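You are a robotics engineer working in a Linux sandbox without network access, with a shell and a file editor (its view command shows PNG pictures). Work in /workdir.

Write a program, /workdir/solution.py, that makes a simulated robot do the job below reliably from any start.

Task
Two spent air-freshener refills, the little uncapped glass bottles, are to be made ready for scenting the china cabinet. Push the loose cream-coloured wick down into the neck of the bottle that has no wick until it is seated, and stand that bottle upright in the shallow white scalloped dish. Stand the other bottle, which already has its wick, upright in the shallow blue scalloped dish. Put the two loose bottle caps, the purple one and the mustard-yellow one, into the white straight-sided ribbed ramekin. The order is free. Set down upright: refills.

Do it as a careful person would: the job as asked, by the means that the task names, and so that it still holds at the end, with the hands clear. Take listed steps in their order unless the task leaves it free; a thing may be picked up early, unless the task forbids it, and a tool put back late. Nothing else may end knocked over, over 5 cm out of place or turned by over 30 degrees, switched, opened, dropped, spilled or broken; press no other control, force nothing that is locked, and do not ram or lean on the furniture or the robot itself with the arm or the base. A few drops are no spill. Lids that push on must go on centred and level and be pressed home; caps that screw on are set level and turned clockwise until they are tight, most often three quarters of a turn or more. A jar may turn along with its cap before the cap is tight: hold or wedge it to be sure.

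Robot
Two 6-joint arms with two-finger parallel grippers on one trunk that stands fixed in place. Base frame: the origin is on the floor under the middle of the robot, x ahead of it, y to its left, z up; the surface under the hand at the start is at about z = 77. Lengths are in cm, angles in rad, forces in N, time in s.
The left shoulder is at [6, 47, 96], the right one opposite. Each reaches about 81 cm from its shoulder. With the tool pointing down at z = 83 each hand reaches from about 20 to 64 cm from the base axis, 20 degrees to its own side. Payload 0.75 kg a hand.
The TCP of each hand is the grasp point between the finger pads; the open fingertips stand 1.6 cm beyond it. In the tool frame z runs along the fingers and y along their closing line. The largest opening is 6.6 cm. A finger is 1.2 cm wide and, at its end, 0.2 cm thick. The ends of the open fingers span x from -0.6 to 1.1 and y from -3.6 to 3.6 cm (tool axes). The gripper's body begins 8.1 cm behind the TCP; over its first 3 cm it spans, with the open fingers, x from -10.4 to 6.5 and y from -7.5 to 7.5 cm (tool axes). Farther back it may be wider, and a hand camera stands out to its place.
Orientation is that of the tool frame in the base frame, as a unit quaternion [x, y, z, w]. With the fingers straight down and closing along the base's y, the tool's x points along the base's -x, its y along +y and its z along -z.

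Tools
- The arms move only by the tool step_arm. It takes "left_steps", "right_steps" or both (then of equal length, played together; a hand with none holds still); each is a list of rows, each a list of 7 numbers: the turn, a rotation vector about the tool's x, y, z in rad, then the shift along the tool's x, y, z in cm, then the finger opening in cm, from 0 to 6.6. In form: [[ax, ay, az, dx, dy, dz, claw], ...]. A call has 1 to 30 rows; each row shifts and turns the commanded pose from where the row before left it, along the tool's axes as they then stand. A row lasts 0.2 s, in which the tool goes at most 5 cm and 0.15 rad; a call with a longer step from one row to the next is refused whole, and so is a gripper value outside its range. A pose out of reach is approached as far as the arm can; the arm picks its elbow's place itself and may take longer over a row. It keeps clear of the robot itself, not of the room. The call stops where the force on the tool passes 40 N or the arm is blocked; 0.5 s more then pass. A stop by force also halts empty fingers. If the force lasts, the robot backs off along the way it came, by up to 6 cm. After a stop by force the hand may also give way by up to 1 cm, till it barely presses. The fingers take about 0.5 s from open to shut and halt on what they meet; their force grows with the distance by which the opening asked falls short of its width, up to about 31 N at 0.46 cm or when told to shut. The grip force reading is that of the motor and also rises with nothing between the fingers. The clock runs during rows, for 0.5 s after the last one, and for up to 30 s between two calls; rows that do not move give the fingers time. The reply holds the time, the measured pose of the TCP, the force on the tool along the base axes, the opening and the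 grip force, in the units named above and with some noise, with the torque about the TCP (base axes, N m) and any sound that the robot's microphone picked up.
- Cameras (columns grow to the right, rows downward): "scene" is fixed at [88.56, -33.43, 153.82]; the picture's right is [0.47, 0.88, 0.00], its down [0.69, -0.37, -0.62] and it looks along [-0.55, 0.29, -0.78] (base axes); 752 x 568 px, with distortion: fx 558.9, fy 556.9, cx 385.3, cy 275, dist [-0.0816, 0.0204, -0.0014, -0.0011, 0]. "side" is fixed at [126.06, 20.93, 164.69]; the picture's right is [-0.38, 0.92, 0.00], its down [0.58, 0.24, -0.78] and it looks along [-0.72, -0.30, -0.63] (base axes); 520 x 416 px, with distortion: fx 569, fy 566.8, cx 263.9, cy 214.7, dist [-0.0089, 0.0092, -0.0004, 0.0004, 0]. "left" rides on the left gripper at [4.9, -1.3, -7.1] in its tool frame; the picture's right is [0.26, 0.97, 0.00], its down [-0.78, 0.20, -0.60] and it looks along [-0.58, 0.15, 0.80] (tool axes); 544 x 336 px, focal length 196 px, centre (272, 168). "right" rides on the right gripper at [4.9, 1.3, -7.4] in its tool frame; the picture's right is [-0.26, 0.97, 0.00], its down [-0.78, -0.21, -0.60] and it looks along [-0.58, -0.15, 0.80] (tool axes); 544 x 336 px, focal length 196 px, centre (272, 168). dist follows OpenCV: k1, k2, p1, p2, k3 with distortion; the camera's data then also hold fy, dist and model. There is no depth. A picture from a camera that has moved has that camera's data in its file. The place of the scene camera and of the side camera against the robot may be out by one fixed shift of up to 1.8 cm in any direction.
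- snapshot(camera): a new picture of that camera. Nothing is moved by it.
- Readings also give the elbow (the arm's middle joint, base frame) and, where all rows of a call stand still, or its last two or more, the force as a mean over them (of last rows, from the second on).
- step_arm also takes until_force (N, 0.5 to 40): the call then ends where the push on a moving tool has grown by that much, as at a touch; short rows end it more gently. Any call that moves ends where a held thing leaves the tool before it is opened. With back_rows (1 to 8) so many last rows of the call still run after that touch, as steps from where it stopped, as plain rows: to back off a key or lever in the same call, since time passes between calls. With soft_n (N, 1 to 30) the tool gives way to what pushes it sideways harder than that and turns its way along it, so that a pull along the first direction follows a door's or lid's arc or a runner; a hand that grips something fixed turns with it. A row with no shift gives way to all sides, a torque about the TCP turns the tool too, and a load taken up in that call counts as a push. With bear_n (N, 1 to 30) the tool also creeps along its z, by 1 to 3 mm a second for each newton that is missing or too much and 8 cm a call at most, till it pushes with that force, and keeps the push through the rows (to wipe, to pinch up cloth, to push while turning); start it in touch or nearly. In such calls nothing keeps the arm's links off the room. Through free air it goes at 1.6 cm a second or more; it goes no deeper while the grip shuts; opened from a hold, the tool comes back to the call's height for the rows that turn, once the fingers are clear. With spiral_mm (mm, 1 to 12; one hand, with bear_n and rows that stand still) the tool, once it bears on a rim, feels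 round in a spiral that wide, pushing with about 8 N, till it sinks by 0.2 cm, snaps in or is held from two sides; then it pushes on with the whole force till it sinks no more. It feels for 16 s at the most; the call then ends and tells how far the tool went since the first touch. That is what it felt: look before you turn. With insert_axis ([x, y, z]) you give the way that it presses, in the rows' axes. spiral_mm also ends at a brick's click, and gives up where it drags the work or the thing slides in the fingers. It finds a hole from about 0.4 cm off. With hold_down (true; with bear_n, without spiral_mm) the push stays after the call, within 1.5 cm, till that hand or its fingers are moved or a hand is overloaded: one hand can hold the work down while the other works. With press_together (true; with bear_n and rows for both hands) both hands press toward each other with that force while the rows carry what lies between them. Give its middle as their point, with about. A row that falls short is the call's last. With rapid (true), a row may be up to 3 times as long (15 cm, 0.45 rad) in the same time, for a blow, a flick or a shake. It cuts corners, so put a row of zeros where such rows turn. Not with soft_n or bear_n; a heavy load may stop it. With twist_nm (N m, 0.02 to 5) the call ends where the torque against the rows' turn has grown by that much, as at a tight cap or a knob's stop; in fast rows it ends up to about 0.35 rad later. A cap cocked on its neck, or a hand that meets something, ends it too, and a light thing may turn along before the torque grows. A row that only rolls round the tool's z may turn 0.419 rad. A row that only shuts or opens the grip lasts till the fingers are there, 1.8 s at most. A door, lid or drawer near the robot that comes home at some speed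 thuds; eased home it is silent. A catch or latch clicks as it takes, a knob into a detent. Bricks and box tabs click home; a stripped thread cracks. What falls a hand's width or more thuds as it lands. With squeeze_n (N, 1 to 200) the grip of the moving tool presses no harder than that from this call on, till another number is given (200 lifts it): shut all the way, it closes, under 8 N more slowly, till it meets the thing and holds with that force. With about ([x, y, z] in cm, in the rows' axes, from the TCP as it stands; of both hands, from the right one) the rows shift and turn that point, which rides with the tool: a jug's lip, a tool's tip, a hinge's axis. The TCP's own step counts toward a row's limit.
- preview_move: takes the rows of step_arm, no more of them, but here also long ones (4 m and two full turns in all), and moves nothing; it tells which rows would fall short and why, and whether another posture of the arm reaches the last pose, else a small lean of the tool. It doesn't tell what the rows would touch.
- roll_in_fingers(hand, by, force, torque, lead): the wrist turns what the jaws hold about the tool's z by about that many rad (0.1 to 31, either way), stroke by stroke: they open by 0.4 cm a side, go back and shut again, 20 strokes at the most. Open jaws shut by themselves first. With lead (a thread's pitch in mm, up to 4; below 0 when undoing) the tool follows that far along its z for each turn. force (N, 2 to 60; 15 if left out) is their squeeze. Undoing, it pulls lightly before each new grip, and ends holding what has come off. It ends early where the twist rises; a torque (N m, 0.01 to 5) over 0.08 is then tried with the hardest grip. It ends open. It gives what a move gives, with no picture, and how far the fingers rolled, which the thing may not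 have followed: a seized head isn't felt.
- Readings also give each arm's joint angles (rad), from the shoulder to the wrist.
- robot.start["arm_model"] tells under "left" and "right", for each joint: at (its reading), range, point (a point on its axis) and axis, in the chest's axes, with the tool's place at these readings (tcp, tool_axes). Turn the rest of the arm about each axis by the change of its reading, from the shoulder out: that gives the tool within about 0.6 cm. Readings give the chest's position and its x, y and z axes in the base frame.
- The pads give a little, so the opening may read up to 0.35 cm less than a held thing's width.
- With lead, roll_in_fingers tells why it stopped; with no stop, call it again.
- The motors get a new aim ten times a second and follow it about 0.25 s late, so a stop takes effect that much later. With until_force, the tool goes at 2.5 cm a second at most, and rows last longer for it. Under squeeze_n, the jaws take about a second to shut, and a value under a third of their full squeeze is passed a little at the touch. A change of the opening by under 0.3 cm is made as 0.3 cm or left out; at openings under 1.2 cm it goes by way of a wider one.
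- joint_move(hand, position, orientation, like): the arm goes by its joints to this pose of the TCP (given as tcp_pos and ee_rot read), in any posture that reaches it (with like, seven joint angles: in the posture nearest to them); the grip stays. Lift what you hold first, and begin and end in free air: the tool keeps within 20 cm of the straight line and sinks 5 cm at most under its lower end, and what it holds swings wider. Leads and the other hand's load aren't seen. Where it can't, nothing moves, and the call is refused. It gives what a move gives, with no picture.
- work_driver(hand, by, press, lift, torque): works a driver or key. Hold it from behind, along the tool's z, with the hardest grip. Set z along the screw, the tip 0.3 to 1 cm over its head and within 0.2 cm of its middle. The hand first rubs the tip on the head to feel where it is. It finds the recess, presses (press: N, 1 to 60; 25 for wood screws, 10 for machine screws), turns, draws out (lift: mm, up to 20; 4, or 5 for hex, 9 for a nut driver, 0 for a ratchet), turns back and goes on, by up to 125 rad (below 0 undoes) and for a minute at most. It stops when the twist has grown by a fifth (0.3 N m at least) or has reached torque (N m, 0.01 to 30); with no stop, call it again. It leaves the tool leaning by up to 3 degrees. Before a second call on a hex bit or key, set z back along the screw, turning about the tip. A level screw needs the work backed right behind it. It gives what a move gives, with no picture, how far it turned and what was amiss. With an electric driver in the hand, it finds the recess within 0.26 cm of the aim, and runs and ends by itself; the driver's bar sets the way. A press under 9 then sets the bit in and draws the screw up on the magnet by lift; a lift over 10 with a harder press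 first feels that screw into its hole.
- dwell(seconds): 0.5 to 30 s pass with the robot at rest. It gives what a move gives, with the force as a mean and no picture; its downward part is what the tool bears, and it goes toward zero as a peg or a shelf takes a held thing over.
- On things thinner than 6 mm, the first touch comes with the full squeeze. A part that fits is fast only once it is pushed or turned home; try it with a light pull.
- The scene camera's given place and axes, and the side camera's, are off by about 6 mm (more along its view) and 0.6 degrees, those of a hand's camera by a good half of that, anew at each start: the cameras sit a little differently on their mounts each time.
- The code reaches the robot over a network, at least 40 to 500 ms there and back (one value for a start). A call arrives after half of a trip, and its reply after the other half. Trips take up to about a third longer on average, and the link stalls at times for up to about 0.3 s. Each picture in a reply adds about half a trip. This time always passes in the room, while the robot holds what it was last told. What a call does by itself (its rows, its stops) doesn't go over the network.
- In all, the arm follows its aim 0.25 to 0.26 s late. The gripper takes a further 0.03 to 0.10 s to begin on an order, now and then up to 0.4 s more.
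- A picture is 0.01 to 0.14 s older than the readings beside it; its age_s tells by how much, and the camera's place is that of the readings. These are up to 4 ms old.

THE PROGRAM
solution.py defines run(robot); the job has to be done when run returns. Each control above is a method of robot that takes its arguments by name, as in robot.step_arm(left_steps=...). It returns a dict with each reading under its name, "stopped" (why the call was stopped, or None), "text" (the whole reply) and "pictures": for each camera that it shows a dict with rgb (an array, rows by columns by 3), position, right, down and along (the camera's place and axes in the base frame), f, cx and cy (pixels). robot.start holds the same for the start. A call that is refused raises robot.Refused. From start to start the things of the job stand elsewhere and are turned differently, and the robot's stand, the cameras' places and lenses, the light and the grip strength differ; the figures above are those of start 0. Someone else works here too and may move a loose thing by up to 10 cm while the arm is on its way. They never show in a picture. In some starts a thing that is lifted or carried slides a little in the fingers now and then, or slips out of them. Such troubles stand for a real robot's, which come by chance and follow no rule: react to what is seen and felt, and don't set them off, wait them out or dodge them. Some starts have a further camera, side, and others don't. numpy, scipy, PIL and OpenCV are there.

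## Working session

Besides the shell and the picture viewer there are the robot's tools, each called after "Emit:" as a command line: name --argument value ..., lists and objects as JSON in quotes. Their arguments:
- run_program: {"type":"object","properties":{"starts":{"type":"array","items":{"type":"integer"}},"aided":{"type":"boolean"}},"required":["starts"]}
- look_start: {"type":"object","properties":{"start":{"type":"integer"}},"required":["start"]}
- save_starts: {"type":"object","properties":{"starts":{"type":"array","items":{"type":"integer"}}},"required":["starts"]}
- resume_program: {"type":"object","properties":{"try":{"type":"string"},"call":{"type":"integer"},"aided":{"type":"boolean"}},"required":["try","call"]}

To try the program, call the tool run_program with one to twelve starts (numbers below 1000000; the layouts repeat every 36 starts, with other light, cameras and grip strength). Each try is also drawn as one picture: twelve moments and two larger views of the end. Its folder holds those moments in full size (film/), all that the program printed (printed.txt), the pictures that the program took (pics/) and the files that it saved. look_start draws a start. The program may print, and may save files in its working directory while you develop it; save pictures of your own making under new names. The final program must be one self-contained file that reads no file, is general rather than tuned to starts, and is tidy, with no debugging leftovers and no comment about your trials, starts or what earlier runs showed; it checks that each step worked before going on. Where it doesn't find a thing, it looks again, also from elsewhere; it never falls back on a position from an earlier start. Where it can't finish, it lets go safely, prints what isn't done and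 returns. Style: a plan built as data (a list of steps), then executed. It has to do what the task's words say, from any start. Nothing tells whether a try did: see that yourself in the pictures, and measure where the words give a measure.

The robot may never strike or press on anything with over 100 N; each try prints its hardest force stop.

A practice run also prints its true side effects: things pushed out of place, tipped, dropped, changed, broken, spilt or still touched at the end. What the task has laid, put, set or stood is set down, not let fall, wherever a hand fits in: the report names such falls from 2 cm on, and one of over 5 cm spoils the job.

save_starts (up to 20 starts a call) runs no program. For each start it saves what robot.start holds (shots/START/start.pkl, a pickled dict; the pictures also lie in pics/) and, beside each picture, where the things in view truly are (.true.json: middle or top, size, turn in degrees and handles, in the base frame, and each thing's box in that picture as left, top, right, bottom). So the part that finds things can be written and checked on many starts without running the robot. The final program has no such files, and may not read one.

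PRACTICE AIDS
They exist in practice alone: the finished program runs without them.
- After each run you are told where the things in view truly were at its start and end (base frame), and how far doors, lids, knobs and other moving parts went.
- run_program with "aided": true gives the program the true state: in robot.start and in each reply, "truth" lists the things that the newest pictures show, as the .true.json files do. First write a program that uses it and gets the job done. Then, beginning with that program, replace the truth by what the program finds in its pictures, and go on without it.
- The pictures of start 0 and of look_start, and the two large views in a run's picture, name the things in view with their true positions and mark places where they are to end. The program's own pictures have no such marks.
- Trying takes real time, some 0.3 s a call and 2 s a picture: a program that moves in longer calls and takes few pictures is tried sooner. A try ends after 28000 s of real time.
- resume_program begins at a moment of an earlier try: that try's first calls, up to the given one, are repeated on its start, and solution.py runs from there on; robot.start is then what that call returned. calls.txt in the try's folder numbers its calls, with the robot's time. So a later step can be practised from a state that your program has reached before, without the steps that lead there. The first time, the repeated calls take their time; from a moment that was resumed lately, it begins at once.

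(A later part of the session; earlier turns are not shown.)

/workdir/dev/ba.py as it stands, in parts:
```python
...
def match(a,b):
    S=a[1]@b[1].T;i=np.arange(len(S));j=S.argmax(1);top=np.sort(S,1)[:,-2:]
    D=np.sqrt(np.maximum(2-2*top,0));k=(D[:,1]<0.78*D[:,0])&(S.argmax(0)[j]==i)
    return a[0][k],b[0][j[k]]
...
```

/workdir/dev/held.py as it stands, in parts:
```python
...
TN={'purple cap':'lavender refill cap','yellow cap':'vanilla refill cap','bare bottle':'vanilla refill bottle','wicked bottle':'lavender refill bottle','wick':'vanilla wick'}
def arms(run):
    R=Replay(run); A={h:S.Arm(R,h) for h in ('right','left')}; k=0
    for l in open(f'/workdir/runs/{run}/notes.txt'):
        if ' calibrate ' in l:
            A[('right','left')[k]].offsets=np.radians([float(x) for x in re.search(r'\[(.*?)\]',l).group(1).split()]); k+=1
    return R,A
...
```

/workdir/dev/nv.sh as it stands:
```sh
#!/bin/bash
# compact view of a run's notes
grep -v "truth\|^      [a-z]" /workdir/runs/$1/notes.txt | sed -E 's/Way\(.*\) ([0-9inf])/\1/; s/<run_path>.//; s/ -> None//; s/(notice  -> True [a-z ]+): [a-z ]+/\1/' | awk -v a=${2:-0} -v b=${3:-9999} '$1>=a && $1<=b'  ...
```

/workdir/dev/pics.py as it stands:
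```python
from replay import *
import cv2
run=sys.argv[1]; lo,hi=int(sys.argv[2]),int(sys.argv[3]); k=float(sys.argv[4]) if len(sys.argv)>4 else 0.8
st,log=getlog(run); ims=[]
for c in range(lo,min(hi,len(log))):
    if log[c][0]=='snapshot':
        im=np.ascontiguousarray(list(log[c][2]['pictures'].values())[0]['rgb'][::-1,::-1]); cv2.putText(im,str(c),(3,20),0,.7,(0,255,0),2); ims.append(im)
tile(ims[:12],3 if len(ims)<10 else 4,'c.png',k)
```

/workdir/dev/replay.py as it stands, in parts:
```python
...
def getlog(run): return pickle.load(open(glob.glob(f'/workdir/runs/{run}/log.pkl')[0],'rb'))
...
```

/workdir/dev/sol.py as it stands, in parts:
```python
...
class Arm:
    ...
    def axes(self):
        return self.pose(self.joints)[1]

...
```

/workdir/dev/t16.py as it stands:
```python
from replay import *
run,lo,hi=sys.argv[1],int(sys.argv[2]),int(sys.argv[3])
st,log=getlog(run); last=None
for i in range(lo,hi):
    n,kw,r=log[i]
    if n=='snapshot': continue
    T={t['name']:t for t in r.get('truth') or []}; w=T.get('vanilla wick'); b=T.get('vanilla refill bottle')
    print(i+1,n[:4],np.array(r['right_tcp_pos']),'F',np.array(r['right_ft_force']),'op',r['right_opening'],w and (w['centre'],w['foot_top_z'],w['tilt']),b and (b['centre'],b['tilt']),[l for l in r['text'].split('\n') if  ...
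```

View /workdir/runs/014_start17/film.png

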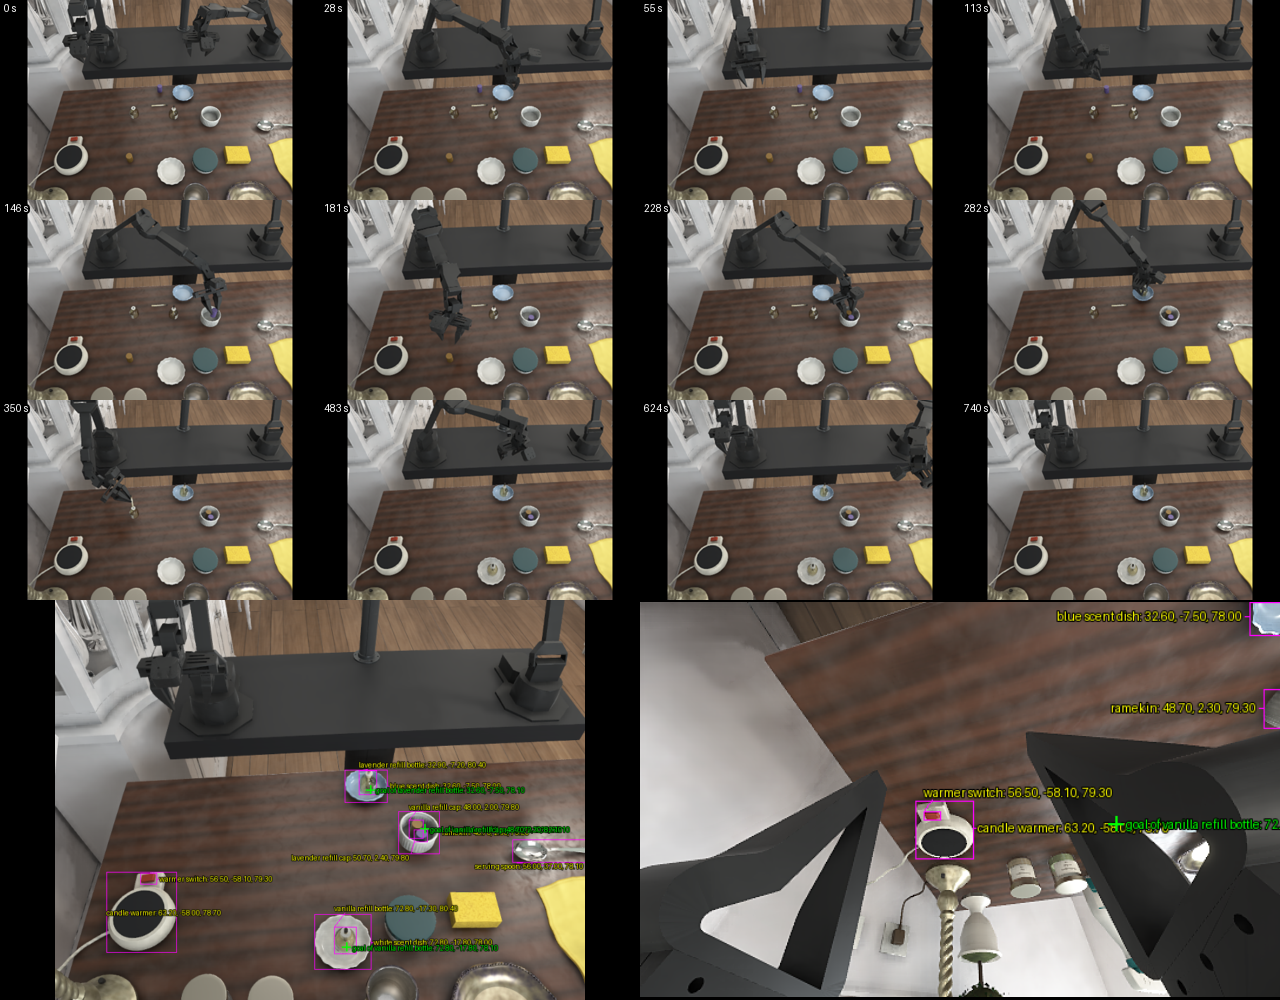

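```bash
cd /workdir/dev; python t16.py 014_start8 250 290 | cut -c1-200; echo; python t16.py 014_start17 244 284 | cut -c1-200;  echo; python t16.py 014_start18 255 294 | cut -c1-200
```

```text
251 step [ 53.22 -15.64  88.29] F [-5.  -5.9  9.4] op 0.48 ([55.1, -17.0, 87.1], [83.1, 91.1], 1) ([55.2, -17.1, 80.1], 0) []
252 step [ 53.17 -15.69  87.61] F [-1.1 -1.3  5.5] op 0.48 ([55.1, -17.1, 86.4], [82.4, 90.4], 0) ([55.2, -17.1, 80.1], 1) []
253 step [ 53.15 -15.67  87.31] F [-1.  -0.6  4.3] op 0.48 ([55.1, -17.1, 86.1], [82.1, 90.1], 0) ([55.2, -17.1, 80.1], 1) []
254 step [ 53.14 -15.67  87.05] F [-1.2 -1.   5.8] op 0.48 ([55.1, -17.1, 85.9], [81.9, 89.9], 0) ([55.2, -17.1, 80.1], 1) []
255 step [ 53.14 -15.67  86.86] F [-0.1 -1.   6.3] op 0.48 ([55.1, -17.1, 85.7], [81.7, 89.7], 0) ([55.2, -17.1, 80.1], 1) []
256 step [ 53.13 -15.68  86.57] F [-0.7 -1.2  5.3] op 0.48 ([55.1, -17.1, 85.4], [81.4, 89.4], 0) ([55.2, -17.1, 80.1], 1) []
257 step [ 53.12 -15.68  86.23] F [-4.1 -4.5  6.1] op 0.48 ([55.0, -17.1, 85.1], [81.1, 89.1], 0) ([55.2, -17.1, 80.1], 1) []
258 step [ 53.11 -15.69  86.  ] F [-2.8 -3.6  5.1] op 0.48 ([55.0, -17.1, 84.9], [80.9, 88.9], 0) ([55.2, -17.1, 80.1], 1) []
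259 step [ 53.12 -15.65  85.81] F [-2.8 -4.3  6.7] op 0.48 ([55.0, -17.1, 84.7], [80.7, 88.7], 0) ([55.2, -17.1, 80.1], 1) []
260 step [ 53.08 -15.66  85.41] F [-4.8 -6.1  6.4] op 0.48 ([55.0, -17.1, 84.3], [80.3, 88.3], 0) ([55.2, -17.1, 80.1], 1) []
261 step [ 53.1  -15.62  85.38] F [0.  0.1 5. ] op 0.48 ([55.1, -17.0, 84.2], [80.2, 88.3], 0) ([55.2, -17.1, 80.1], 1) []
262 step [ 53.11 -15.66  85.11] F [ 0.2 -2.5  5.9] op 0.48 ([55.0, -17.1, 84.0], [80.0, 88.0], 0) ([55.2, -17.1, 80.1], 1) []
263 step [ 53.11 -15.65  84.84] F [-0.1 -1.4  5.7] op 0.48 ([55.0, -17.1, 83.7], [79.7, 87.7], 0) ([55.2, -17.1, 80.1], 1) []
264 step [ 53.12 -15.64  84.85] F [-0.3 -1.6  4.8] op 2.5 ([55.2, -17.1, 81.6], [77.6, 85.6], 0) ([55.2, -17.1, 80.0], 0) []
265 step [ 53.24 -15.62  90.87] F [-0.7 -2.3 -9.3] op 2.5 ([55.2, -17.1, 81.6], [77.6, 85.6], 0) ([55.2, -17.1, 80.0], 0) []
266 step [ 54.74 -16.86  90.57] F [26.5 15.1 -0.5] op 2.5 ([55.2, -17.1, 81.6], [77.6, 85.6], 0) ([55.2, -17.1, 80.0], 0) []
267 step [ 54.66 -16.96  89.91] F [19.5  5.4 -6.7] op 2.5 ([55.2, -17.1, 81.6], [77.6, 85.6], 0) ([55.2, -17.1, 80.0], 0) []
268 step [ 54.59 -16.98  89.9 ] F [ 9.7  2.2 -7.6] op 0.0 ([55.2, -17.1, 81.6], [77.6, 85.6], 0) ([55.2, -17.1, 80.0], 0) []
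269 step [ 54.6  -16.92  89.65] F [-1.7 -1.6  4.8] op 0.0 ([55.2, -17.1, 81.6], [77.6, 85.6], 0) ([55.2, -17.1, 80.0], 0) []
270 step [ 54.58 -16.89  89.32] F [-2.9 -2.4  4.7] op 0.0 ([55.2, -17.1, 81.6], [77.6, 85.6], 0) ([55.2, -17.1, 80.0], 0) []
271 step [ 54.59 -16.85  89.13] F [ 0.8 -0.6  4.6] op 0.0 ([55.2, -17.1, 81.6], [77.6, 85.6], 0) ([55.2, -17.1, 80.0], 0) []
272 step [ 54.57 -16.83  88.92] F [ 0.7 -0.3  5.4] op 0.0 ([55.2, -17.1, 81.6], [77.6, 85.6], 0) ([55.2, -17.1, 80.0], 0) []
273 step [ 54.57 -16.83  88.65] F [ 1.7 -0.6  5. ] op 0.0 ([55.2, -17.1, 81.6], [77.6, 85.6], 0) ([55.2, -17.1, 80.0], 0) []
274 step [ 54.58 -16.82  88.32] F [ 1.8 -1.1  5.7] op 0.0 ([55.2, -17.1, 81.6], [77.6, 85.6], 0) ([55.2, -17.1, 80.0], 0) []
275 step [ 54.56 -16.83  88.03] F [ 3.3 -0.2  5.5] op 0.0 ([55.2, -17.1, 81.6], [77.6, 85.6], 0) ([55.2, -17.1, 80.0], 0) []
276 step [ 54.57 -16.82  87.81] F [2.3 0.5 5.2] op 0.0 ([55.2, -17.1, 81.6], [77.6, 85.6], 0) ([55.2, -17.1, 80.0], 0) []
277 step [ 54.56 -16.79  87.47] F [ 2.3 -0.4  4.4] op 0.0 ([55.2, -17.1, 81.6], [77.6, 85.6], 0) ([55.2, -17.1, 80.0], 0) []
278 step [ 54.57 -16.79  87.19] F [ 1.7 -0.1  5.6] op 0.0 ([55.2, -17.1, 81.6], [77.6, 85.6], 0) ([55.2, -17.1, 80.0], 0) []
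279 step [ 54.57 -16.79  86.92] F [ 2.  -0.3  6.3] op 0.0 ([55.2, -17.1, 81.6], [77.6, 85.6], 0) ([55.2, -17.1, 80.0], 0) []
280 step [ 54.54 -16.8   86.56] F [2.  0.4 5.3] op 0.0 ([55.2, -17.1, 81.6], [77.6, 85.6], 0) ([55.2, -17.1, 80.0], 0) []
281 step [ 54.57 -16.78  86.39] F [ 1.5 -0.9  6.1] op 0.0 ([55.2, -17.1, 81.6], [77.6, 85.6], 0) ([55.2, -17.1, 80.0], 0) []
282 step [ 54.6  -16.76  86.36] F [-10.2  -3.3   7.8] op 0.0 ([55.3, -17.1, 81.6], [77.6, 85.6], 0) ([55.2, -17.1, 80.0], 0) []
283 step [ 54.66 -16.73  86.26] F [-6.6 -2.4  9.7] op 0.0 ([55.3, -17.0, 81.5], [77.5, 85.5], 1) ([55.2, -17.1, 80.1], 0) ['heard: snap']
284 step [ 54.73 -16.66  86.25] F [-10.3  -3.3  12.6] op 0.0 ([55.3, -17.0, 81.5], [77.5, 85.5], 2) ([55.2, -17.1, 80.1], 1) []
285 step [ 54.79 -16.58  86.26] F [-9.4 -3.3 14.2] op 0.0 ([55.4, -17.0, 81.5], [77.5, 85.6], 2) ([55.3, -17.0, 80.1], 2) []
286 dwel [ 54.8  -16.56  86.26] F [-9.1 -2.8 15.7] op 0.0 ([55.4, -17.0, 81.5], [77.5, 85.6], 3) ([55.3, -17.0, 80.1], 2) []
287 step [ 54.46 -16.82  86.53] F [12.9  4.8 -9. ] op 0.0 ([55.2, -17.1, 81.5], [77.5, 85.5], 0) ([55.2, -17.1, 80.0], 0) []
288 step [ 54.59 -16.72  90.79] F [-0.4  0.9 -9.2] op 0.0 ([55.2, -17.1, 81.5], [77.5, 85.5], 0) ([55.2, -17.1, 80.0], 0) []
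289 step [ 54.6  -16.72  90.9 ] F [ 1.5 -0.1 -9.3] op 6.56 ([55.2, -17.1, 81.5], [77.5, 85.5], 0) ([55.2, -17.1, 80.0], 0) []
290 step [ 54.34 -19.94  90.87] F [-19.5  -8.6  -2.2] op 6.56 ([55.2, -17.1, 81.5], [77.5, 85.5], 0) ([55.2, -17.1, 80.0], 0) []

245 step [ 43.84 -34.05  87.33] F [-3.6 -3.3  5.7] op 0.47 ([43.9, -32.4, 86.4], [82.4, 90.4], 0) ([44.1, -32.3, 80.1], 2) []
246 step [ 43.88 -34.03  87.19] F [-0.9 -1.6  5.3] op 0.47 ([44.0, -32.4, 86.3], [82.3, 90.3], 0) ([44.1, -32.3, 80.1], 2) []
247 step [ 43.85 -34.07  86.89] F [-1.2 -1.6  4.7] op 0.47 ([44.0, -32.4, 86.0], [82.0, 90.0], 0) ([44.1, -32.3, 80.1], 2) []
248 step [ 43.87 -34.07  86.69] F [-0.6 -1.5  5.7] op 0.47 ([44.0, -32.4, 85.8], [81.8, 89.8], 0) ([44.1, -32.3, 80.1], 2) []
249 step [ 43.87 -34.07  86.46] F [-1.5 -0.9  5.6] op 0.47 ([44.0, -32.4, 85.6], [81.6, 89.6], 0) ([44.1, -32.3, 80.1], 2) []
250 step [ 43.91 -34.07  86.2 ] F [ 2.6 -1.1  5.8] op 0.47 ([44.0, -32.4, 85.3], [81.3, 89.3], 0) ([44.1, -32.3, 80.1], 1) []
251 step [ 43.88 -34.08  85.99] F [ 2.1 -0.9  5.4] op 0.47 ([44.0, -32.4, 85.1], [81.1, 89.1], 0) ([44.1, -32.3, 80.1], 2) []
252 step [ 43.84 -34.08  85.65] F [-1.3  0.   4.5] op 0.47 ([43.9, -32.4, 84.8], [80.8, 88.8], 0) ([44.1, -32.4, 80.1], 2) []
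253 step [ 43.84 -34.1   85.43] F [-2.4  0.1  5. ] op 0.47 ([43.9, -32.4, 84.6], [80.6, 88.6], 0) ([44.1, -32.4, 80.1], 2) []
254 step [ 43.83 -34.09  85.22] F [-2.1 -0.7  6.2] op 0.47 ([43.9, -32.4, 84.3], [80.3, 88.3], 0) ([44.1, -32.4, 80.1], 2) []
255 step [ 43.83 -34.08  84.87] F [-0.9  0.2  5.9] op 0.47 ([43.9, -32.4, 84.0], [80.0, 88.0], 0) ([44.1, -32.4, 80.1], 2) []
256 step [ 43.88 -34.1   84.84] F [-3.2  0.9  7.9] op 0.47 ([44.0, -32.4, 84.0], [80.0, 88.0], 0) ([44.1, -32.3, 80.1], 1) []
257 step [ 43.88 -34.1   84.84] F [-0.1 -0.1 -1.2] op 2.47 ([44.1, -32.3, 81.6], [77.6, 85.6], 3) ([44.2, -32.3, 80.0], 0) []
258 step [ 43.83 -34.1   90.69] F [-1.9  0.  -9.7] op 2.47 ([44.1, -32.3, 81.6], [77.6, 85.6], 3) ([44.2, -32.3, 80.0], 0) []
259 step [ 44.51 -32.79  90.72] F [-13.5  -1.9   3.3] op 2.47 ([44.1, -32.3, 81.6], [77.6, 85.6], 3) ([44.2, -32.3, 80.0], 0) []
260 step [ 44.66 -32.73  90.62] F [-12.6   0.6   3.1] op 0.0 ([44.1, -32.3, 81.6], [77.6, 85.6], 3) ([44.2, -32.3, 80.0], 0) []
261 step [ 44.64 -32.69  90.41] F [ 1.3 -1.   5.6] op 0.0 ([44.1, -32.3, 81.6], [77.6, 85.6], 3) ([44.2, -32.3, 80.0], 0) []
262 step [ 44.53 -32.61  90.11] F [ 1.4 -0.6  6.9] op 0.0 ([44.1, -32.3, 81.6], [77.6, 85.6], 3) ([44.2, -32.3, 80.0], 0) []
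263 step [ 44.57 -32.61  89.83] F [2.1 0.8 5.6] op 0.0 ([44.1, -32.3, 81.6], [77.6, 85.6], 3) ([44.2, -32.3, 80.0], 0) []
264 step [ 44.55 -32.62  89.48] F [3.7 0.7 5.3] op 0.0 ([44.1, -32.3, 81.6], [77.6, 85.6], 3) ([44.2, -32.3, 80.0], 0) []
265 step [ 44.54 -32.62  89.17] F [-0.4  2.1  5.4] op 0.0 ([44.1, -32.3, 81.6], [77.6, 85.6], 3) ([44.2, -32.3, 80.0], 0) []
266 step [ 44.57 -32.64  88.93] F [0.3 1.2 4.6] op 0.0 ([44.1, -32.3, 81.6], [77.6, 85.6], 3) ([44.2, -32.3, 80.0], 0) []
267 step [ 44.6  -32.63  88.72] F [3.  0.3 4.4] op 0.0 ([44.1, -32.3, 81.6], [77.6, 85.6], 3) ([44.2, -32.3, 80.0], 0) []
268 step [ 44.6  -32.64  88.31] F [2.5 2.1 5.9] op 0.0 ([44.1, -32.3, 81.6], [77.6, 85.6], 3) ([44.2, -32.3, 80.0], 0) []
269 step [ 44.64 -32.63  88.09] F [1.9 0.1 6.3] op 0.0 ([44.1, -32.3, 81.6], [77.6, 85.6], 3) ([44.2, -32.3, 80.0], 0) []
270 step [ 44.62 -32.63  87.83] F [3.1 1.3 6.1] op 0.0 ([44.1, -32.3, 81.6], [77.6, 85.6], 3) ([44.2, -32.3, 80.0], 0) []
271 step [ 44.61 -32.62  87.5 ] F [1.8 0.5 6.5] op 0.0 ([44.1, -32.3, 81.6], [77.6, 85.6], 3) ([44.2, -32.3, 80.0], 0) []
272 step [ 44.59 -32.63  87.19] F [4.  0.6 5.5] op 0.0 ([44.1, -32.3, 81.6], [77.6, 85.6], 3) ([44.2, -32.3, 80.0], 0) []
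273 step [ 44.61 -32.62  87.01] F [3.6 1.7 7.2] op 0.0 ([44.1, -32.3, 81.6], [77.6, 85.6], 3) ([44.2, -32.3, 80.0], 0) []
274 step [ 44.7  -32.61  86.97] F [-1.2  1.   9.3] op 0.0 ([44.2, -32.3, 81.6], [77.6, 85.6], 3) ([44.2, -32.3, 80.0], 0) []
275 step [ 44.78 -32.57  86.92] F [-3.9  0.  12.7] op 0.0 ([44.2, -32.3, 81.6], [77.6, 85.6], 4) ([44.2, -32.3, 80.0], 0) []
276 step [ 44.89 -32.55  86.72] F [-8.3  0.2 17.2] op 0.0 ([44.1, -32.3, 81.4], [77.4, 85.4], 5) ([44.2, -32.3, 80.0], 0) []
277 step [ 44.93 -32.47  86.66] F [-5.6 -0.2 19.8] op 0.0 ([44.1, -32.3, 81.4], [77.4, 85.4], 5) ([44.2, -32.3, 80.1], 0) []
278 step [ 45.05 -32.45  86.62] F [-10.7  -0.3  24.1] op 0.0 ([44.1, -32.3, 81.4], [77.4, 85.4], 7) ([44.2, -32.3, 80.1], 0) []
279 dwel [ 45.09 -32.45  86.6 ] F [-9.4  0.4 23.4] op 0.0 ([44.0, -32.3, 81.4], [77.4, 85.4], 8) ([44.2, -32.3, 80.0], 0) []
280 step [ 44.62 -32.62  86.89] F [11.2 -0.5 -9.9] op 0.0 ([44.0, -32.4, 81.4], [77.4, 85.4], 7) ([44.2, -32.3, 80.0], 0) []
281 step [ 44.56 -32.65  91.03] F [-3.3  1.1 -9.7] op 0.0 ([44.1, -32.3, 81.4], [77.4, 85.4], 8) ([44.2, -32.3, 80.0], 0) []
282 step [ 44.62 -32.63  91.13] F [ 0.8  1.  -7.7] op 6.6 ([44.1, -32.3, 81.4], [77.4, 85.4], 8) ([44.2, -32.3, 80.0], 0) []
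283 step [ 43.11 -35.19  90.76] F [-14.3  -2.1  -2.8] op 6.6 ([44.1, -32.3, 81.4], [77.4, 85.4], 8) ([44.2, -32.3, 80.0], 0) []
284 dwel [ 43.16 -35.19  90.73] F [-12.6  -2.1  -1. ] op 6.6 ([44.1, -32.3, 81.4], [77.4, 85.4], 8) ([44.2, -32.3, 80.0], 0) []

256 step [ 41.55 -27.6   87.4 ] F [-0.5 -1.5  5.4] op 0.48 ([41.8, -26.1, 86.6], [82.6, 90.6], 1) ([41.9, -26.1, 80.1], 1) []
257 step [ 41.55 -27.61  87.13] F [-0.1 -2.1  5.9] op 0.48 ([41.8, -26.1, 86.3], [82.3, 90.3], 1) ([41.9, -26.1, 80.1], 1) []
258 step [ 41.52 -27.6   86.9 ] F [-2.1  0.2  5.4] op 0.48 ([41.8, -26.1, 86.1], [82.1, 90.1], 1) ([41.8, -26.1, 80.1], 1) []
259 step [ 41.52 -27.6   86.69] F [ 0.4 -0.7  6.1] op 0.48 ([41.8, -26.1, 85.9], [81.9, 89.9], 1) ([41.9, -26.1, 80.1], 1) []
260 step [ 41.56 -27.63  86.38] F [ 1.4 -1.1  5.6] op 0.48 ([41.8, -26.1, 85.6], [81.6, 89.6], 1) ([41.9, -26.1, 80.1], 0) []
261 step [ 41.54 -27.63  86.11] F [1.5 0.3 5.8] op 0.48 ([41.8, -26.1, 85.3], [81.3, 89.3], 1) ([41.9, -26.1, 80.1], 1) []
262 step [ 41.5  -27.64  85.74] F [-1.   0.1  5.4] op 0.48 ([41.8, -26.2, 84.9], [80.9, 88.9], 1) ([41.9, -26.1, 80.1], 1) []
263 step [ 41.49 -27.64  85.45] F [-0.6  0.2  5.4] op 0.48 ([41.8, -26.2, 84.7], [80.7, 88.7], 1) ([41.9, -26.1, 80.1], 1) []
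264 step [ 41.44 -27.66  85.28] F [-1.7  0.4  6.5] op 0.48 ([41.8, -26.2, 84.5], [80.5, 88.5], 1) ([41.9, -26.1, 80.1], 1) []
265 step [ 41.52 -27.65  85.15] F [ 1.9 -0.3  5.5] op 0.48 ([41.8, -26.2, 84.4], [80.3, 88.4], 1) ([41.9, -26.1, 80.1], 1) []
266 step [ 41.47 -27.64  84.9 ] F [ 0.3 -0.4  5.6] op 0.48 ([41.8, -26.2, 84.1], [80.1, 88.1], 1) ([41.9, -26.1, 80.1], 1) []
267 step [ 41.48 -27.66  84.65] F [-4.   1.4  6.6] op 0.48 ([41.8, -26.2, 83.8], [79.8, 87.8], 1) ([41.9, -26.1, 80.1], 1) []
268 step [ 41.44 -27.64  84.64] F [-2.7 -0.6 -0.9] op 2.48 ([42.1, -26.1, 81.4], [77.4, 85.4], 9) ([41.9, -26.1, 80.0], 0) []
269 step [ 41.69 -27.72  90.64] F [-2.6  3.1 -8.8] op 2.48 ([42.1, -26.1, 81.4], [77.4, 85.4], 9) ([41.9, -26.1, 80.0], 0) []
270 step [ 42.24 -26.46  90.52] F [-10.4  -2.2   2.9] op 2.48 ([42.1, -26.1, 81.4], [77.4, 85.4], 9) ([41.9, -26.1, 80.0], 0) []
271 step [ 42.34 -26.39  90.52] F [-9.7 -3.6  2.9] op 0.0 ([42.1, -26.1, 81.4], [77.4, 85.4], 9) ([41.9, -26.1, 80.0], 0) []
272 step [ 42.23 -26.1   90.25] F [1.5 1.8 5.5] op 0.0 ([42.1, -26.1, 81.4], [77.4, 85.4], 9) ([41.9, -26.1, 80.0], 0) []
273 step [ 42.15 -26.1   89.88] F [1.7 1.9 4.7] op 0.0 ([42.1, -26.1, 81.4], [77.4, 85.4], 9) ([41.9, -26.1, 80.0], 0) []
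274 step [ 42.2  -26.1   89.57] F [ 2.8 -0.2  5.2] op 0.0 ([42.1, -26.1, 81.4], [77.4, 85.4], 9) ([41.9, -26.1, 80.0], 0) []
275 step [ 42.15 -26.09  89.41] F [2.1 1.2 4.2] op 0.0 ([42.1, -26.1, 81.4], [77.4, 85.4], 9) ([41.9, -26.1, 80.0], 0) []
276 step [ 42.17 -26.06  89.06] F [ 3.  -1.9  5.7] op 0.0 ([42.1, -26.1, 81.4], [77.4, 85.4], 9) ([41.9, -26.1, 80.0], 0) []
277 step [ 42.17 -26.06  88.7 ] F [ 2.3 -0.3  4.9] op 0.0 ([42.1, -26.1, 81.4], [77.4, 85.4], 9) ([41.9, -26.1, 80.0], 0) []
278 step [ 42.13 -26.07  88.47] F [1.4 0.  4.7] op 0.0 ([42.1, -26.1, 81.4], [77.4, 85.4], 9) ([41.9, -26.1, 80.0], 0) []
279 step [ 42.15 -26.05  88.14] F [ 0.2 -0.4  5.8] op 0.0 ([42.1, -26.1, 81.4], [77.4, 85.4], 9) ([41.9, -26.1, 80.0], 0) []
280 step [ 42.17 -26.04  87.85] F [ 2.1 -1.7  5.4] op 0.0 ([42.1, -26.1, 81.4], [77.4, 85.4], 9) ([41.9, -26.1, 80.0], 0) []
281 step [ 42.16 -26.05  87.63] F [2.7 0.3 4.7] op 0.0 ([42.1, -26.1, 81.4], [77.4, 85.4], 9) ([41.9, -26.1, 80.0], 0) []
282 step [ 42.13 -26.05  87.26] F [-0.8  0.8  5. ] op 0.0 ([42.1, -26.1, 81.4], [77.4, 85.4], 9) ([41.9, -26.1, 80.0], 0) []
283 step [ 42.16 -26.05  86.86] F [ 0.6 -0.2  5.5] op 0.0 ([42.1, -26.1, 81.4], [77.4, 85.4], 9) ([41.9, -26.1, 80.0], 0) []
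284 step [ 42.14 -26.06  86.59] F [1.  0.6 5.2] op 0.0 ([42.1, -26.1, 81.4], [77.4, 85.4], 9) ([41.9, -26.1, 80.0], 0) []
285 step [ 42.13 -26.04  86.41] F [-0.1  1.   6.6] op 0.0 ([42.1, -26.1, 81.4], [77.4, 85.4], 9) ([41.9, -26.1, 80.1], 0) []
286 step [ 42.22 -26.02  86.42] F [1.6 0.6 8.8] op 0.0 ([42.1, -26.0, 81.4], [77.4, 85.4], 9) ([41.9, -26.1, 80.1], 0) []
287 step [ 42.27 -25.91  86.42] F [-3.3 -1.  14. ] op 0.0 ([42.1, -26.0, 81.4], [77.4, 85.5], 8) ([41.9, -26.1, 80.1], 1) []
288 step [ 42.39 -25.88  86.4 ] F [-4.  -0.8 19.5] op 0.0 ([42.2, -26.0, 81.4], [77.4, 85.5], 7) ([42.0, -26.1, 80.1], 1) []
289 step [ 42.42 -25.84  86.4 ] F [-4.5 -0.3 22. ] op 0.0 ([42.1, -26.1, 81.4], [77.4, 85.4], 7) ([42.0, -26.1, 80.1], 1) []
290 dwel [ 42.42 -25.83  86.38] F [-5.  -0.8 21.9] op 0.0 ([42.1, -26.1, 81.4], [77.4, 85.4], 7) ([41.9, -26.1, 80.1], 0) []
291 step [ 41.96 -26.05  86.68] F [ 4.7  0.7 -9.8] op 0.0 ([42.1, -26.1, 81.4], [77.4, 85.4], 7) ([41.9, -26.1, 80.0], 0) []
292 step [ 42.12 -26.12  90.8 ] F [-2.2  2.1 -9.7] op 0.0 ([42.1, -26.1, 81.4], [77.4, 85.4], 7) ([41.9, -26.1, 80.0], 0) []
293 step [ 42.02 -26.15  90.75] F [-2.9 -1.2 -0.3] op 6.56 ([42.1, -26.1, 81.4], [77.4, 85.4], 7) ([41.9, -26.1, 80.0], 0) []
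294 step [ 41.43 -28.75  90.25] F [-12.5  -4.4  -1.1] op 6.56 ([42.1, -26.1, 81.4], [77.4, 85.4], 7) ([41.9, -26.1, 80.0], 0) []
```

```bash
cd /workdir/dev; ./nv.sh 014_start17 280 500; python - <<'EOF'
from replay import *
st,log=getlog('014_start8')
print(log[282][2].keys()); print(log[282][2]['text'])
for t in log[291][2]['truth']: 
    if 'vanilla' in t['name']: print(t)
EOF
```

```text
285 notice  -> True bare bottle[ 44.03 -32.81  76.92] sc 0.85 proud
285 press_home  seated True true wick [44.1, -32.3, 81.4] t8 bottle [44.2, -32.3, 80.0] t0
285 best_way bare bottle white dish -> 4.46 right 0.85
289 notice  -> True bare bottle[ 44.03 -32.82  76.92] sc 0.85 proud
303 lower False r 41 left -0.17 xy [ 0.08 -0.23] Fz 3.5 short -21 -23 -21 -22 -12 -9 -18 -22 -5 -17
306 take  bare bottle op 4.03 foot [1.57 0.   1.75] q [ 0.02  0.41  2.25  1.57  0.72 -2.48]
309 notice  -> True white dish[ 72.56 -18.46  76.88] sc 0.78
323 lower True r 72 left 1.57 xy [0.16 0.3 ] Fz 8.5 short 26 26 19 28 21 36 45 36 7 10 5 36 78
327 let_go  
331 notice  -> True bare bottle[ 72.78 -18.07  77.28] sc 0.72 proud
379 survey right unseen {'bare bottle'}
428 calibrate  [ 0.   -0.    0.06 -0.73  0.14  0.01] [-0.1   0.18 -0.27]
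428 displace [ 0.37 -0.22  0.01]  
428 survey left unseen set()
428 best_way bare bottle white dish -> inf None None
428 best_way bare bottle [37.    3.   77.02] -> inf None None
428 best_way bare bottle white dish [37.    3.   77.02] -> 4.95 right 0.85
428 MAKE SAFE Trouble: neither hand can get the bare bottle to its place
483 survey right unseen set()
484 wall 956 from 828
dict_keys(['stopped', 'text', 'time', 'left_tcp_pos', 'left_ee_rot', 'left_ft_force', 'left_torque', 'left_opening', 'left_grip_force', 'left_joint angles', 'left_elbow', 'right_tcp_pos', 'right_ee_rot', 'right_ft_force', 'right_torque', 'right_opening', 'right_grip_force', 'right_joint angles', 'right_elbow', "right joints allow a turn about the tool's z of", 'chest position', 'chest axes', 'heard', 'truth', 'pictures'])
time: 481.9
left_tcp_pos: [29.7, 47.11, 105.28]
left_ee_rot: [0.0, 0.998, -0.012, 0.061]
left_ft_force: [0.0, -0.5, 0.4]
left_torque: [0.0, -0.02, 0.02]
left_opening: 6.59
left_grip_force: 0.1
left_joint angles: [-0.028, -0.485, 0.0, 2.063, 0.028, 1.443, -0.031]
left_elbow: [-2.69, 46.8, 125.32]
right_tcp_pos: [54.66, -16.73, 86.26]
right_ee_rot: [-0.543, 0.681, 0.282, 0.402]
right_ft_force: [-6.6, -2.4, 9.7]
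right_torque: [-0.13, -0.08, -0.12]
right_opening: 0.0
right_grip_force: 26.1
right_joint angles: [0.307, 0.661, 0.0, 1.614, 1.454, 0.796, -2.121]
right_elbow: [27.99, -40.01, 116.0]
right joints allow a turn about the tool's z of: [5.061, -0.873]
chest position: [-0.01, -0.0, 96.01]
chest axes: [[1.0, 0.0, 0.0001], [0.0, 1.0, 0.0], [-0.0001, 0.0, 1.0]]
heard: snap
{'name': 'vanilla refill bottle', 'centre': [55.2, -17.1, 80.0], 'size': [4.2, 4.1, 6.1], 'yaw': 47.0, 'tilt': 0, 'foot_top_z': [77.0, 83.1]}
{'name': 'vanilla refill cap', 'centre': [54.8, -4.2, 79.8], 'size': [2.5, 2.5, 4.0], 'yaw': -134.0, 'tilt': 0, 'foot_top_z': [77.8, 81.8]}
{'name': 'vanilla wick', 'centre': [55.2, -17.1, 81.5], 'size': [0.7, 0.7, 8.0], 'yaw': 60.0, 'tilt': 0, 'foot_top_z': [77.5, 85.5]}
```

```bash
cd /workdir/dev; python t16.py 014_start13 377 384 | cut -c1-200; echo; python t16.py 014_start15 507 512 | cut -c1-200; python t16.py 014_start15 524 533 | cut -c1-200;  echo; python t16.py 014_start16 280 287 | cut -c1-200; grep -E "thread|press_home|heard" ../runs/013_start{5,33}/notes.txt | cut -c1-200; python pics.py 014_start18 294 297 2
```

```text
378 step [ 54.16 -37.57  86.74] F [-1.  -0.7  8.1] op 0.0 ([53.9, -36.3, 81.6], [77.6, 85.6], 1) ([53.8, -36.3, 80.0], 0) []
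379 step [ 54.2  -37.57  86.73] F [-3.9 -2.4 10. ] op 0.0 ([53.9, -36.3, 81.6], [77.6, 85.6], 2) ([53.8, -36.3, 80.1], 0) []
380 step [ 54.29 -37.63  86.7 ] F [-2.2 -1.7 12.6] op 0.0 ([53.9, -36.3, 81.6], [77.6, 85.6], 2) ([53.8, -36.3, 80.1], 1) []
381 step [ 54.36 -37.61  86.65] F [-2.4 -2.  13.9] op 0.0 ([54.0, -36.3, 81.5], [77.5, 85.5], 2) ([53.9, -36.3, 80.1], 1) ['heard: snap']
382 step [ 54.48 -37.56  86.65] F [-6.8 -3.3 18.6] op 0.0 ([54.0, -36.2, 81.5], [77.5, 85.6], 3) ([53.9, -36.3, 80.1], 2) []
383 dwel [ 54.49 -37.56  86.65] F [-7.  -2.5 17.6] op 0.0 ([54.1, -36.2, 81.5], [77.5, 85.6], 3) ([53.9, -36.3, 80.1], 2) []
384 step [ 54.05 -37.61  86.81] F [ 8.5  4.9 -8.5] op 0.0 ([53.9, -36.3, 81.5], [77.5, 85.5], 0) ([53.9, -36.3, 80.0], 0) []

508 step [ 51.66 -38.41  85.34] F [-1.7 -0.4  5.2] op 0.48 ([52.5, -38.1, 84.3], [80.3, 88.3], 1) ([52.6, -37.9, 80.1], 2) []
509 step [ 51.63 -38.4   85.13] F [-2.  -0.6  5.6] op 0.48 ([52.4, -38.1, 84.1], [80.1, 88.1], 1) ([52.6, -37.9, 80.1], 2) []
510 step [ 51.61 -38.41  85.1 ] F [-0.6 -0.4  0.9] op 2.48 ([52.7, -37.8, 81.4], [77.4, 85.4], 3) ([52.6, -37.9, 80.0], 0) []
511 step [ 51.74 -38.29  91.08] F [-1.2 -2.2 -9.2] op 2.48 ([52.7, -37.8, 81.4], [77.4, 85.4], 3) ([52.6, -37.9, 80.0], 0) []
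512 step [ 52.8  -38.83  90.6 ] F [12.4  7.2 -6.7] op 2.48 ([52.7, -37.8, 81.4], [77.4, 85.4], 3) ([52.6, -37.9, 80.0], 0) []
525 step [ 52.86 -38.93  87.1 ] F [-0.6  0.8  6.1] op 0.0 ([52.7, -37.8, 81.4], [77.4, 85.4], 3) ([52.6, -37.9, 80.0], 0) []
526 step [ 52.84 -39.02  86.88] F [-0.8 -1.1  6.6] op 0.0 ([52.7, -37.8, 81.4], [77.4, 85.4], 3) ([52.6, -37.9, 80.0], 0) []
527 step [ 52.91 -39.01  86.87] F [-2.3 -1.5  7.4] op 0.0 ([52.7, -37.8, 81.4], [77.4, 85.4], 3) ([52.6, -37.9, 80.0], 0) []
528 step [ 53.   -39.03  86.85] F [-4.4 -1.9 10.6] op 0.0 ([52.7, -37.8, 81.4], [77.4, 85.4], 3) ([52.6, -37.9, 80.1], 0) []
529 step [ 53.09 -39.    86.88] F [-5.7 -2.5 12.7] op 0.0 ([52.8, -37.8, 81.4], [77.4, 85.5], 3) ([52.7, -37.9, 80.1], 1) ['heard: snap']
530 step [ 53.19 -38.99  86.9 ] F [-7.6 -2.6 17.2] op 0.0 ([52.8, -37.8, 81.4], [77.4, 85.5], 3) ([52.7, -37.9, 80.1], 1) []
531 step [ 53.31 -38.95  86.89] F [-11.6  -4.5  21.6] op 0.0 ([52.9, -37.8, 81.5], [77.4, 85.5], 4) ([52.8, -37.8, 80.1], 2) []
532 dwel [ 53.34 -38.95  86.89] F [-7.8 -3.  20.4] op 0.0 ([52.9, -37.8, 81.5], [77.4, 85.5], 4) ([52.8, -37.8, 80.1], 2) []
533 step [ 52.88 -39.02  86.95] F [ 9.   4.7 -9.9] op 0.0 ([52.7, -37.8, 81.5], [77.5, 85.5], 0) ([52.7, -37.8, 80.0], 0) []

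281 step [ 53.03 -17.84  86.5 ] F [2.1 0.5 5.2] op 0.0 ([53.3, -17.5, 81.6], [77.6, 85.6], 0) ([53.3, -17.5, 80.0], 0) []
282 step [ 53.08 -17.8   86.48] F [4.  0.8 8.2] op 0.0 ([53.4, -17.5, 81.6], [77.6, 85.6], 1) ([53.3, -17.5, 80.0], 0) []
283 step [ 53.18 -17.77  86.45] F [-5.5 -2.  10.9] op 0.0 ([53.4, -17.5, 81.6], [77.6, 85.6], 2) ([53.3, -17.5, 80.1], 0) []
284 step [ 53.22 -17.71  86.43] F [-5.9 -0.3 11.9] op 0.0 ([53.4, -17.4, 81.6], [77.6, 85.6], 2) ([53.4, -17.5, 80.1], 1) []
285 step [ 53.32 -17.66  86.35] F [-8.4 -1.4 15.7] op 0.0 ([53.5, -17.4, 81.5], [77.5, 85.5], 3) ([53.4, -17.4, 80.1], 2) ['heard: snap']
286 dwel [ 53.34 -17.66  86.34] F [-7.3 -2.2 16.1] op 0.0 ([53.5, -17.4, 81.5], [77.5, 85.5], 2) ([53.4, -17.4, 80.1], 2) []
287 step [ 52.96 -17.84  86.85] F [-2.7  0.1 -9.9] op 0.0 ([53.4, -17.5, 81.5], [77.5, 85.5], 0) ([53.4, -17.5, 80.0], 0) []
../runs/013_start5/notes.txt:154 thread  -> None true wick [54.0, -38.4, 81.6] t0 bottle [54.0, -38.4, 80.0] t0
../runs/013_start5/notes.txt:175 press_home  -> None seated True true wick [54.0, -38.4, 81.6] t0 bottle [54.0, -38.4, 80.0] t0
../runs/013_start33/notes.txt:286 thread  -> None true wick [60.4, -37.7, 81.6] t3 bottle [60.4, -37.6, 80.0] t0
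../runs/013_start33/notes.txt:310 press_home  -> None seated True true wick [60.3, -37.7, 81.4] t2 bottle [60.4, -37.6, 80.0] t0
```

View /workdir/view/c.png

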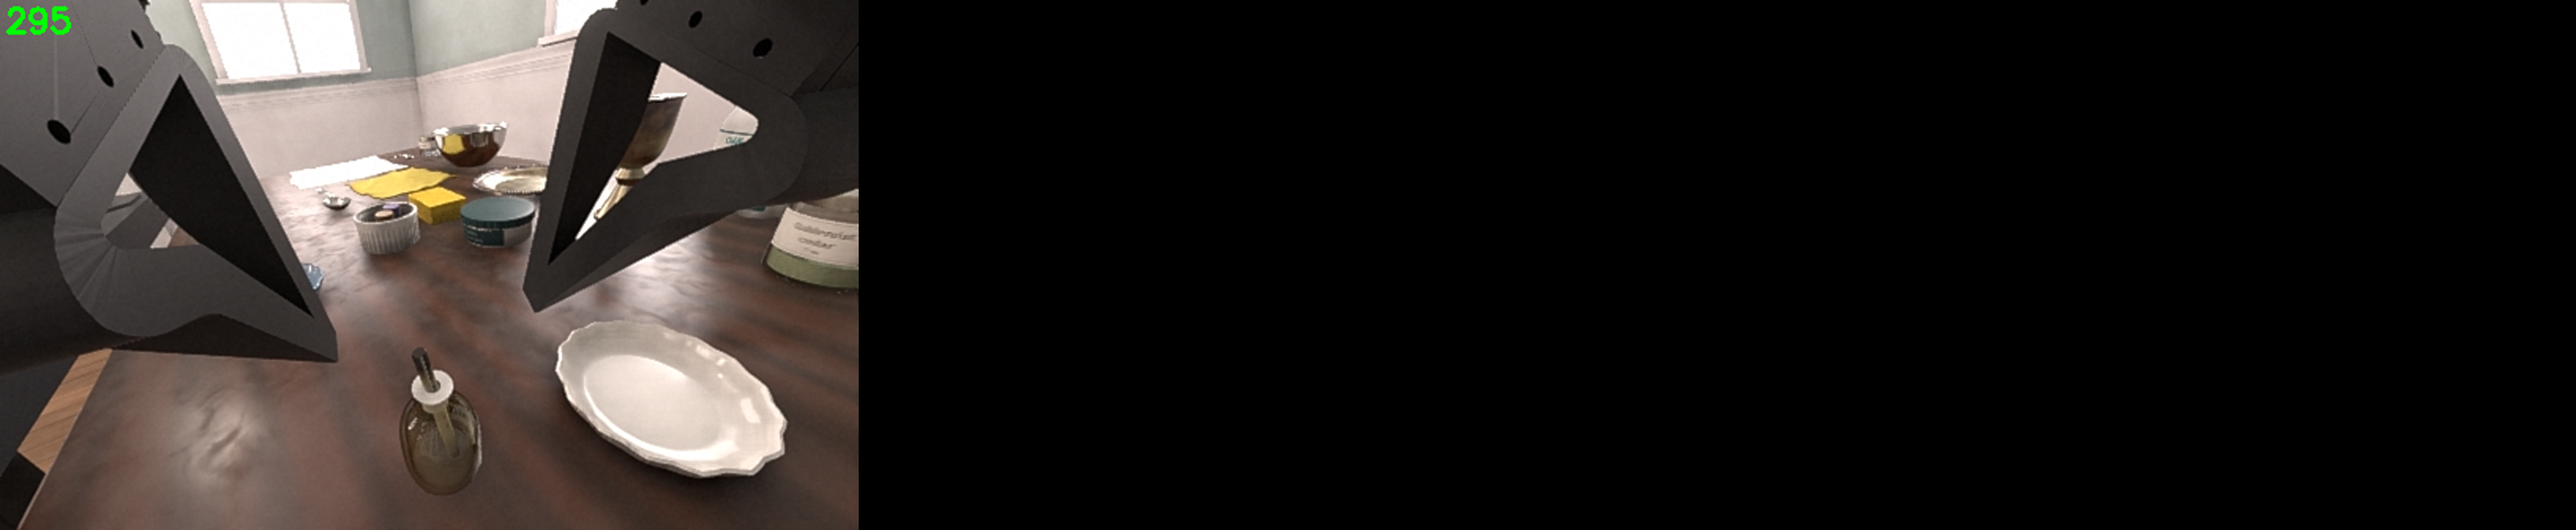

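```bash
cd /workdir/dev; cat > t17.py <<'EOF'
from held import *
for run in sys.argv[1:]:
    R,A=arms(run); log=R.log; out=[]
    for l in open(f'/workdir/runs/{run}/notes.txt'):
        m=re.match(r'(\d+) take  -> None ([a-z ]+) op',l)
        if not m or m.group(2)=='wick': continue
        i=int(m.group(1))-1; name=m.group(2); h='left' if 'left_steps' in log[i][1] else 'right'; a=A[h]
        j=i
        while not (log[j][0]=='step_arm' and log[j][1].get('squeeze_n')): j-=1
        def tr(k):
            t=[t for t in log[k][2].get('truth') or [] if t['name']==TN[name]]; return np.array(t[0]['centre']) if t else None
        a.reading=log[j][2]; b,c=tr(j-1),tr(j+1)
        if b is not None and c is not None: out.append('%s %s %.2f (tilt %.2f)'%(name[:3],h[0],(c-b)@a.axes[:,1],np.arccos(-a.axes[2,2])))
    print(run,' | '.join(out))
EOF
python t17.py 014_start{8,13,15,16,17,18} 012_start{1,10,11,12,33,9}
```

```text
014_start8 pur r 0.10 (tilt 0.55) | yel r -0.14 (tilt 0.54) | wic r -0.20 (tilt 0.55) | bar r 0.51 (tilt 0.55)
014_start13 pur l -0.36 (tilt 1.00) | yel r 0.22 (tilt 0.35) | yel l 0.14 (tilt 0.55) | wic r 0.00 (tilt 0.54) | bar r 0.22 (tilt 0.15)
014_start15 pur l -0.09 (tilt 0.35) | yel r 0.32 (tilt 0.35) | yel l -0.14 (tilt 0.35) | wic r 0.28 (tilt 0.35) | bar r 0.14 (tilt 0.85)
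014_start16 pur r 0.00 (tilt 0.55) | yel r 0.19 (tilt 0.70) | wic r 0.14 (tilt 0.16) | bar r -0.14 (tilt 0.15)
014_start17 pur r 0.10 (tilt 0.85) | yel r -0.13 (tilt 0.55) | wic r -0.14 (tilt 0.15) | bar r -0.00 (tilt 0.84)
014_start18 pur r -0.20 (tilt 0.85) | yel r 0.00 (tilt 0.70) | wic r -0.28 (tilt 0.15) | bar r -0.14 (tilt 0.15)
012_start1 pur l 0.10 (tilt 0.54) | yel r 0.27 (tilt 0.15) | yel l 0.00 (tilt 0.34) | wic r 0.42 (tilt 0.14)
012_start10 pur r 0.14 (tilt 0.15) | pur l -0.14 (tilt 0.54) | yel r 0.00 (tilt 0.34) | yel l -0.14 (tilt 0.55) | wic r 0.28 (tilt 0.15)
012_start11 pur l 0.09 (tilt 0.54) | yel r 0.10 (tilt 0.54) | yel l 0.00 (tilt 0.34) | wic r 0.22 (tilt 0.35)
012_start12 pur l -0.13 (tilt 0.35) | yel r -0.21 (tilt 0.54) | wic r -0.22 (tilt 0.15)
012_start33 pur l -0.22 (tilt 0.34) | yel r 0.10 (tilt 0.34) | yel l 0.05 (tilt 0.35) | wic r -0.22 (tilt 0.34)
012_start9 pur r 0.00 (tilt 0.84) | yel r -0.09 (tilt 0.69) | wic r -0.50 (tilt 0.70)
```

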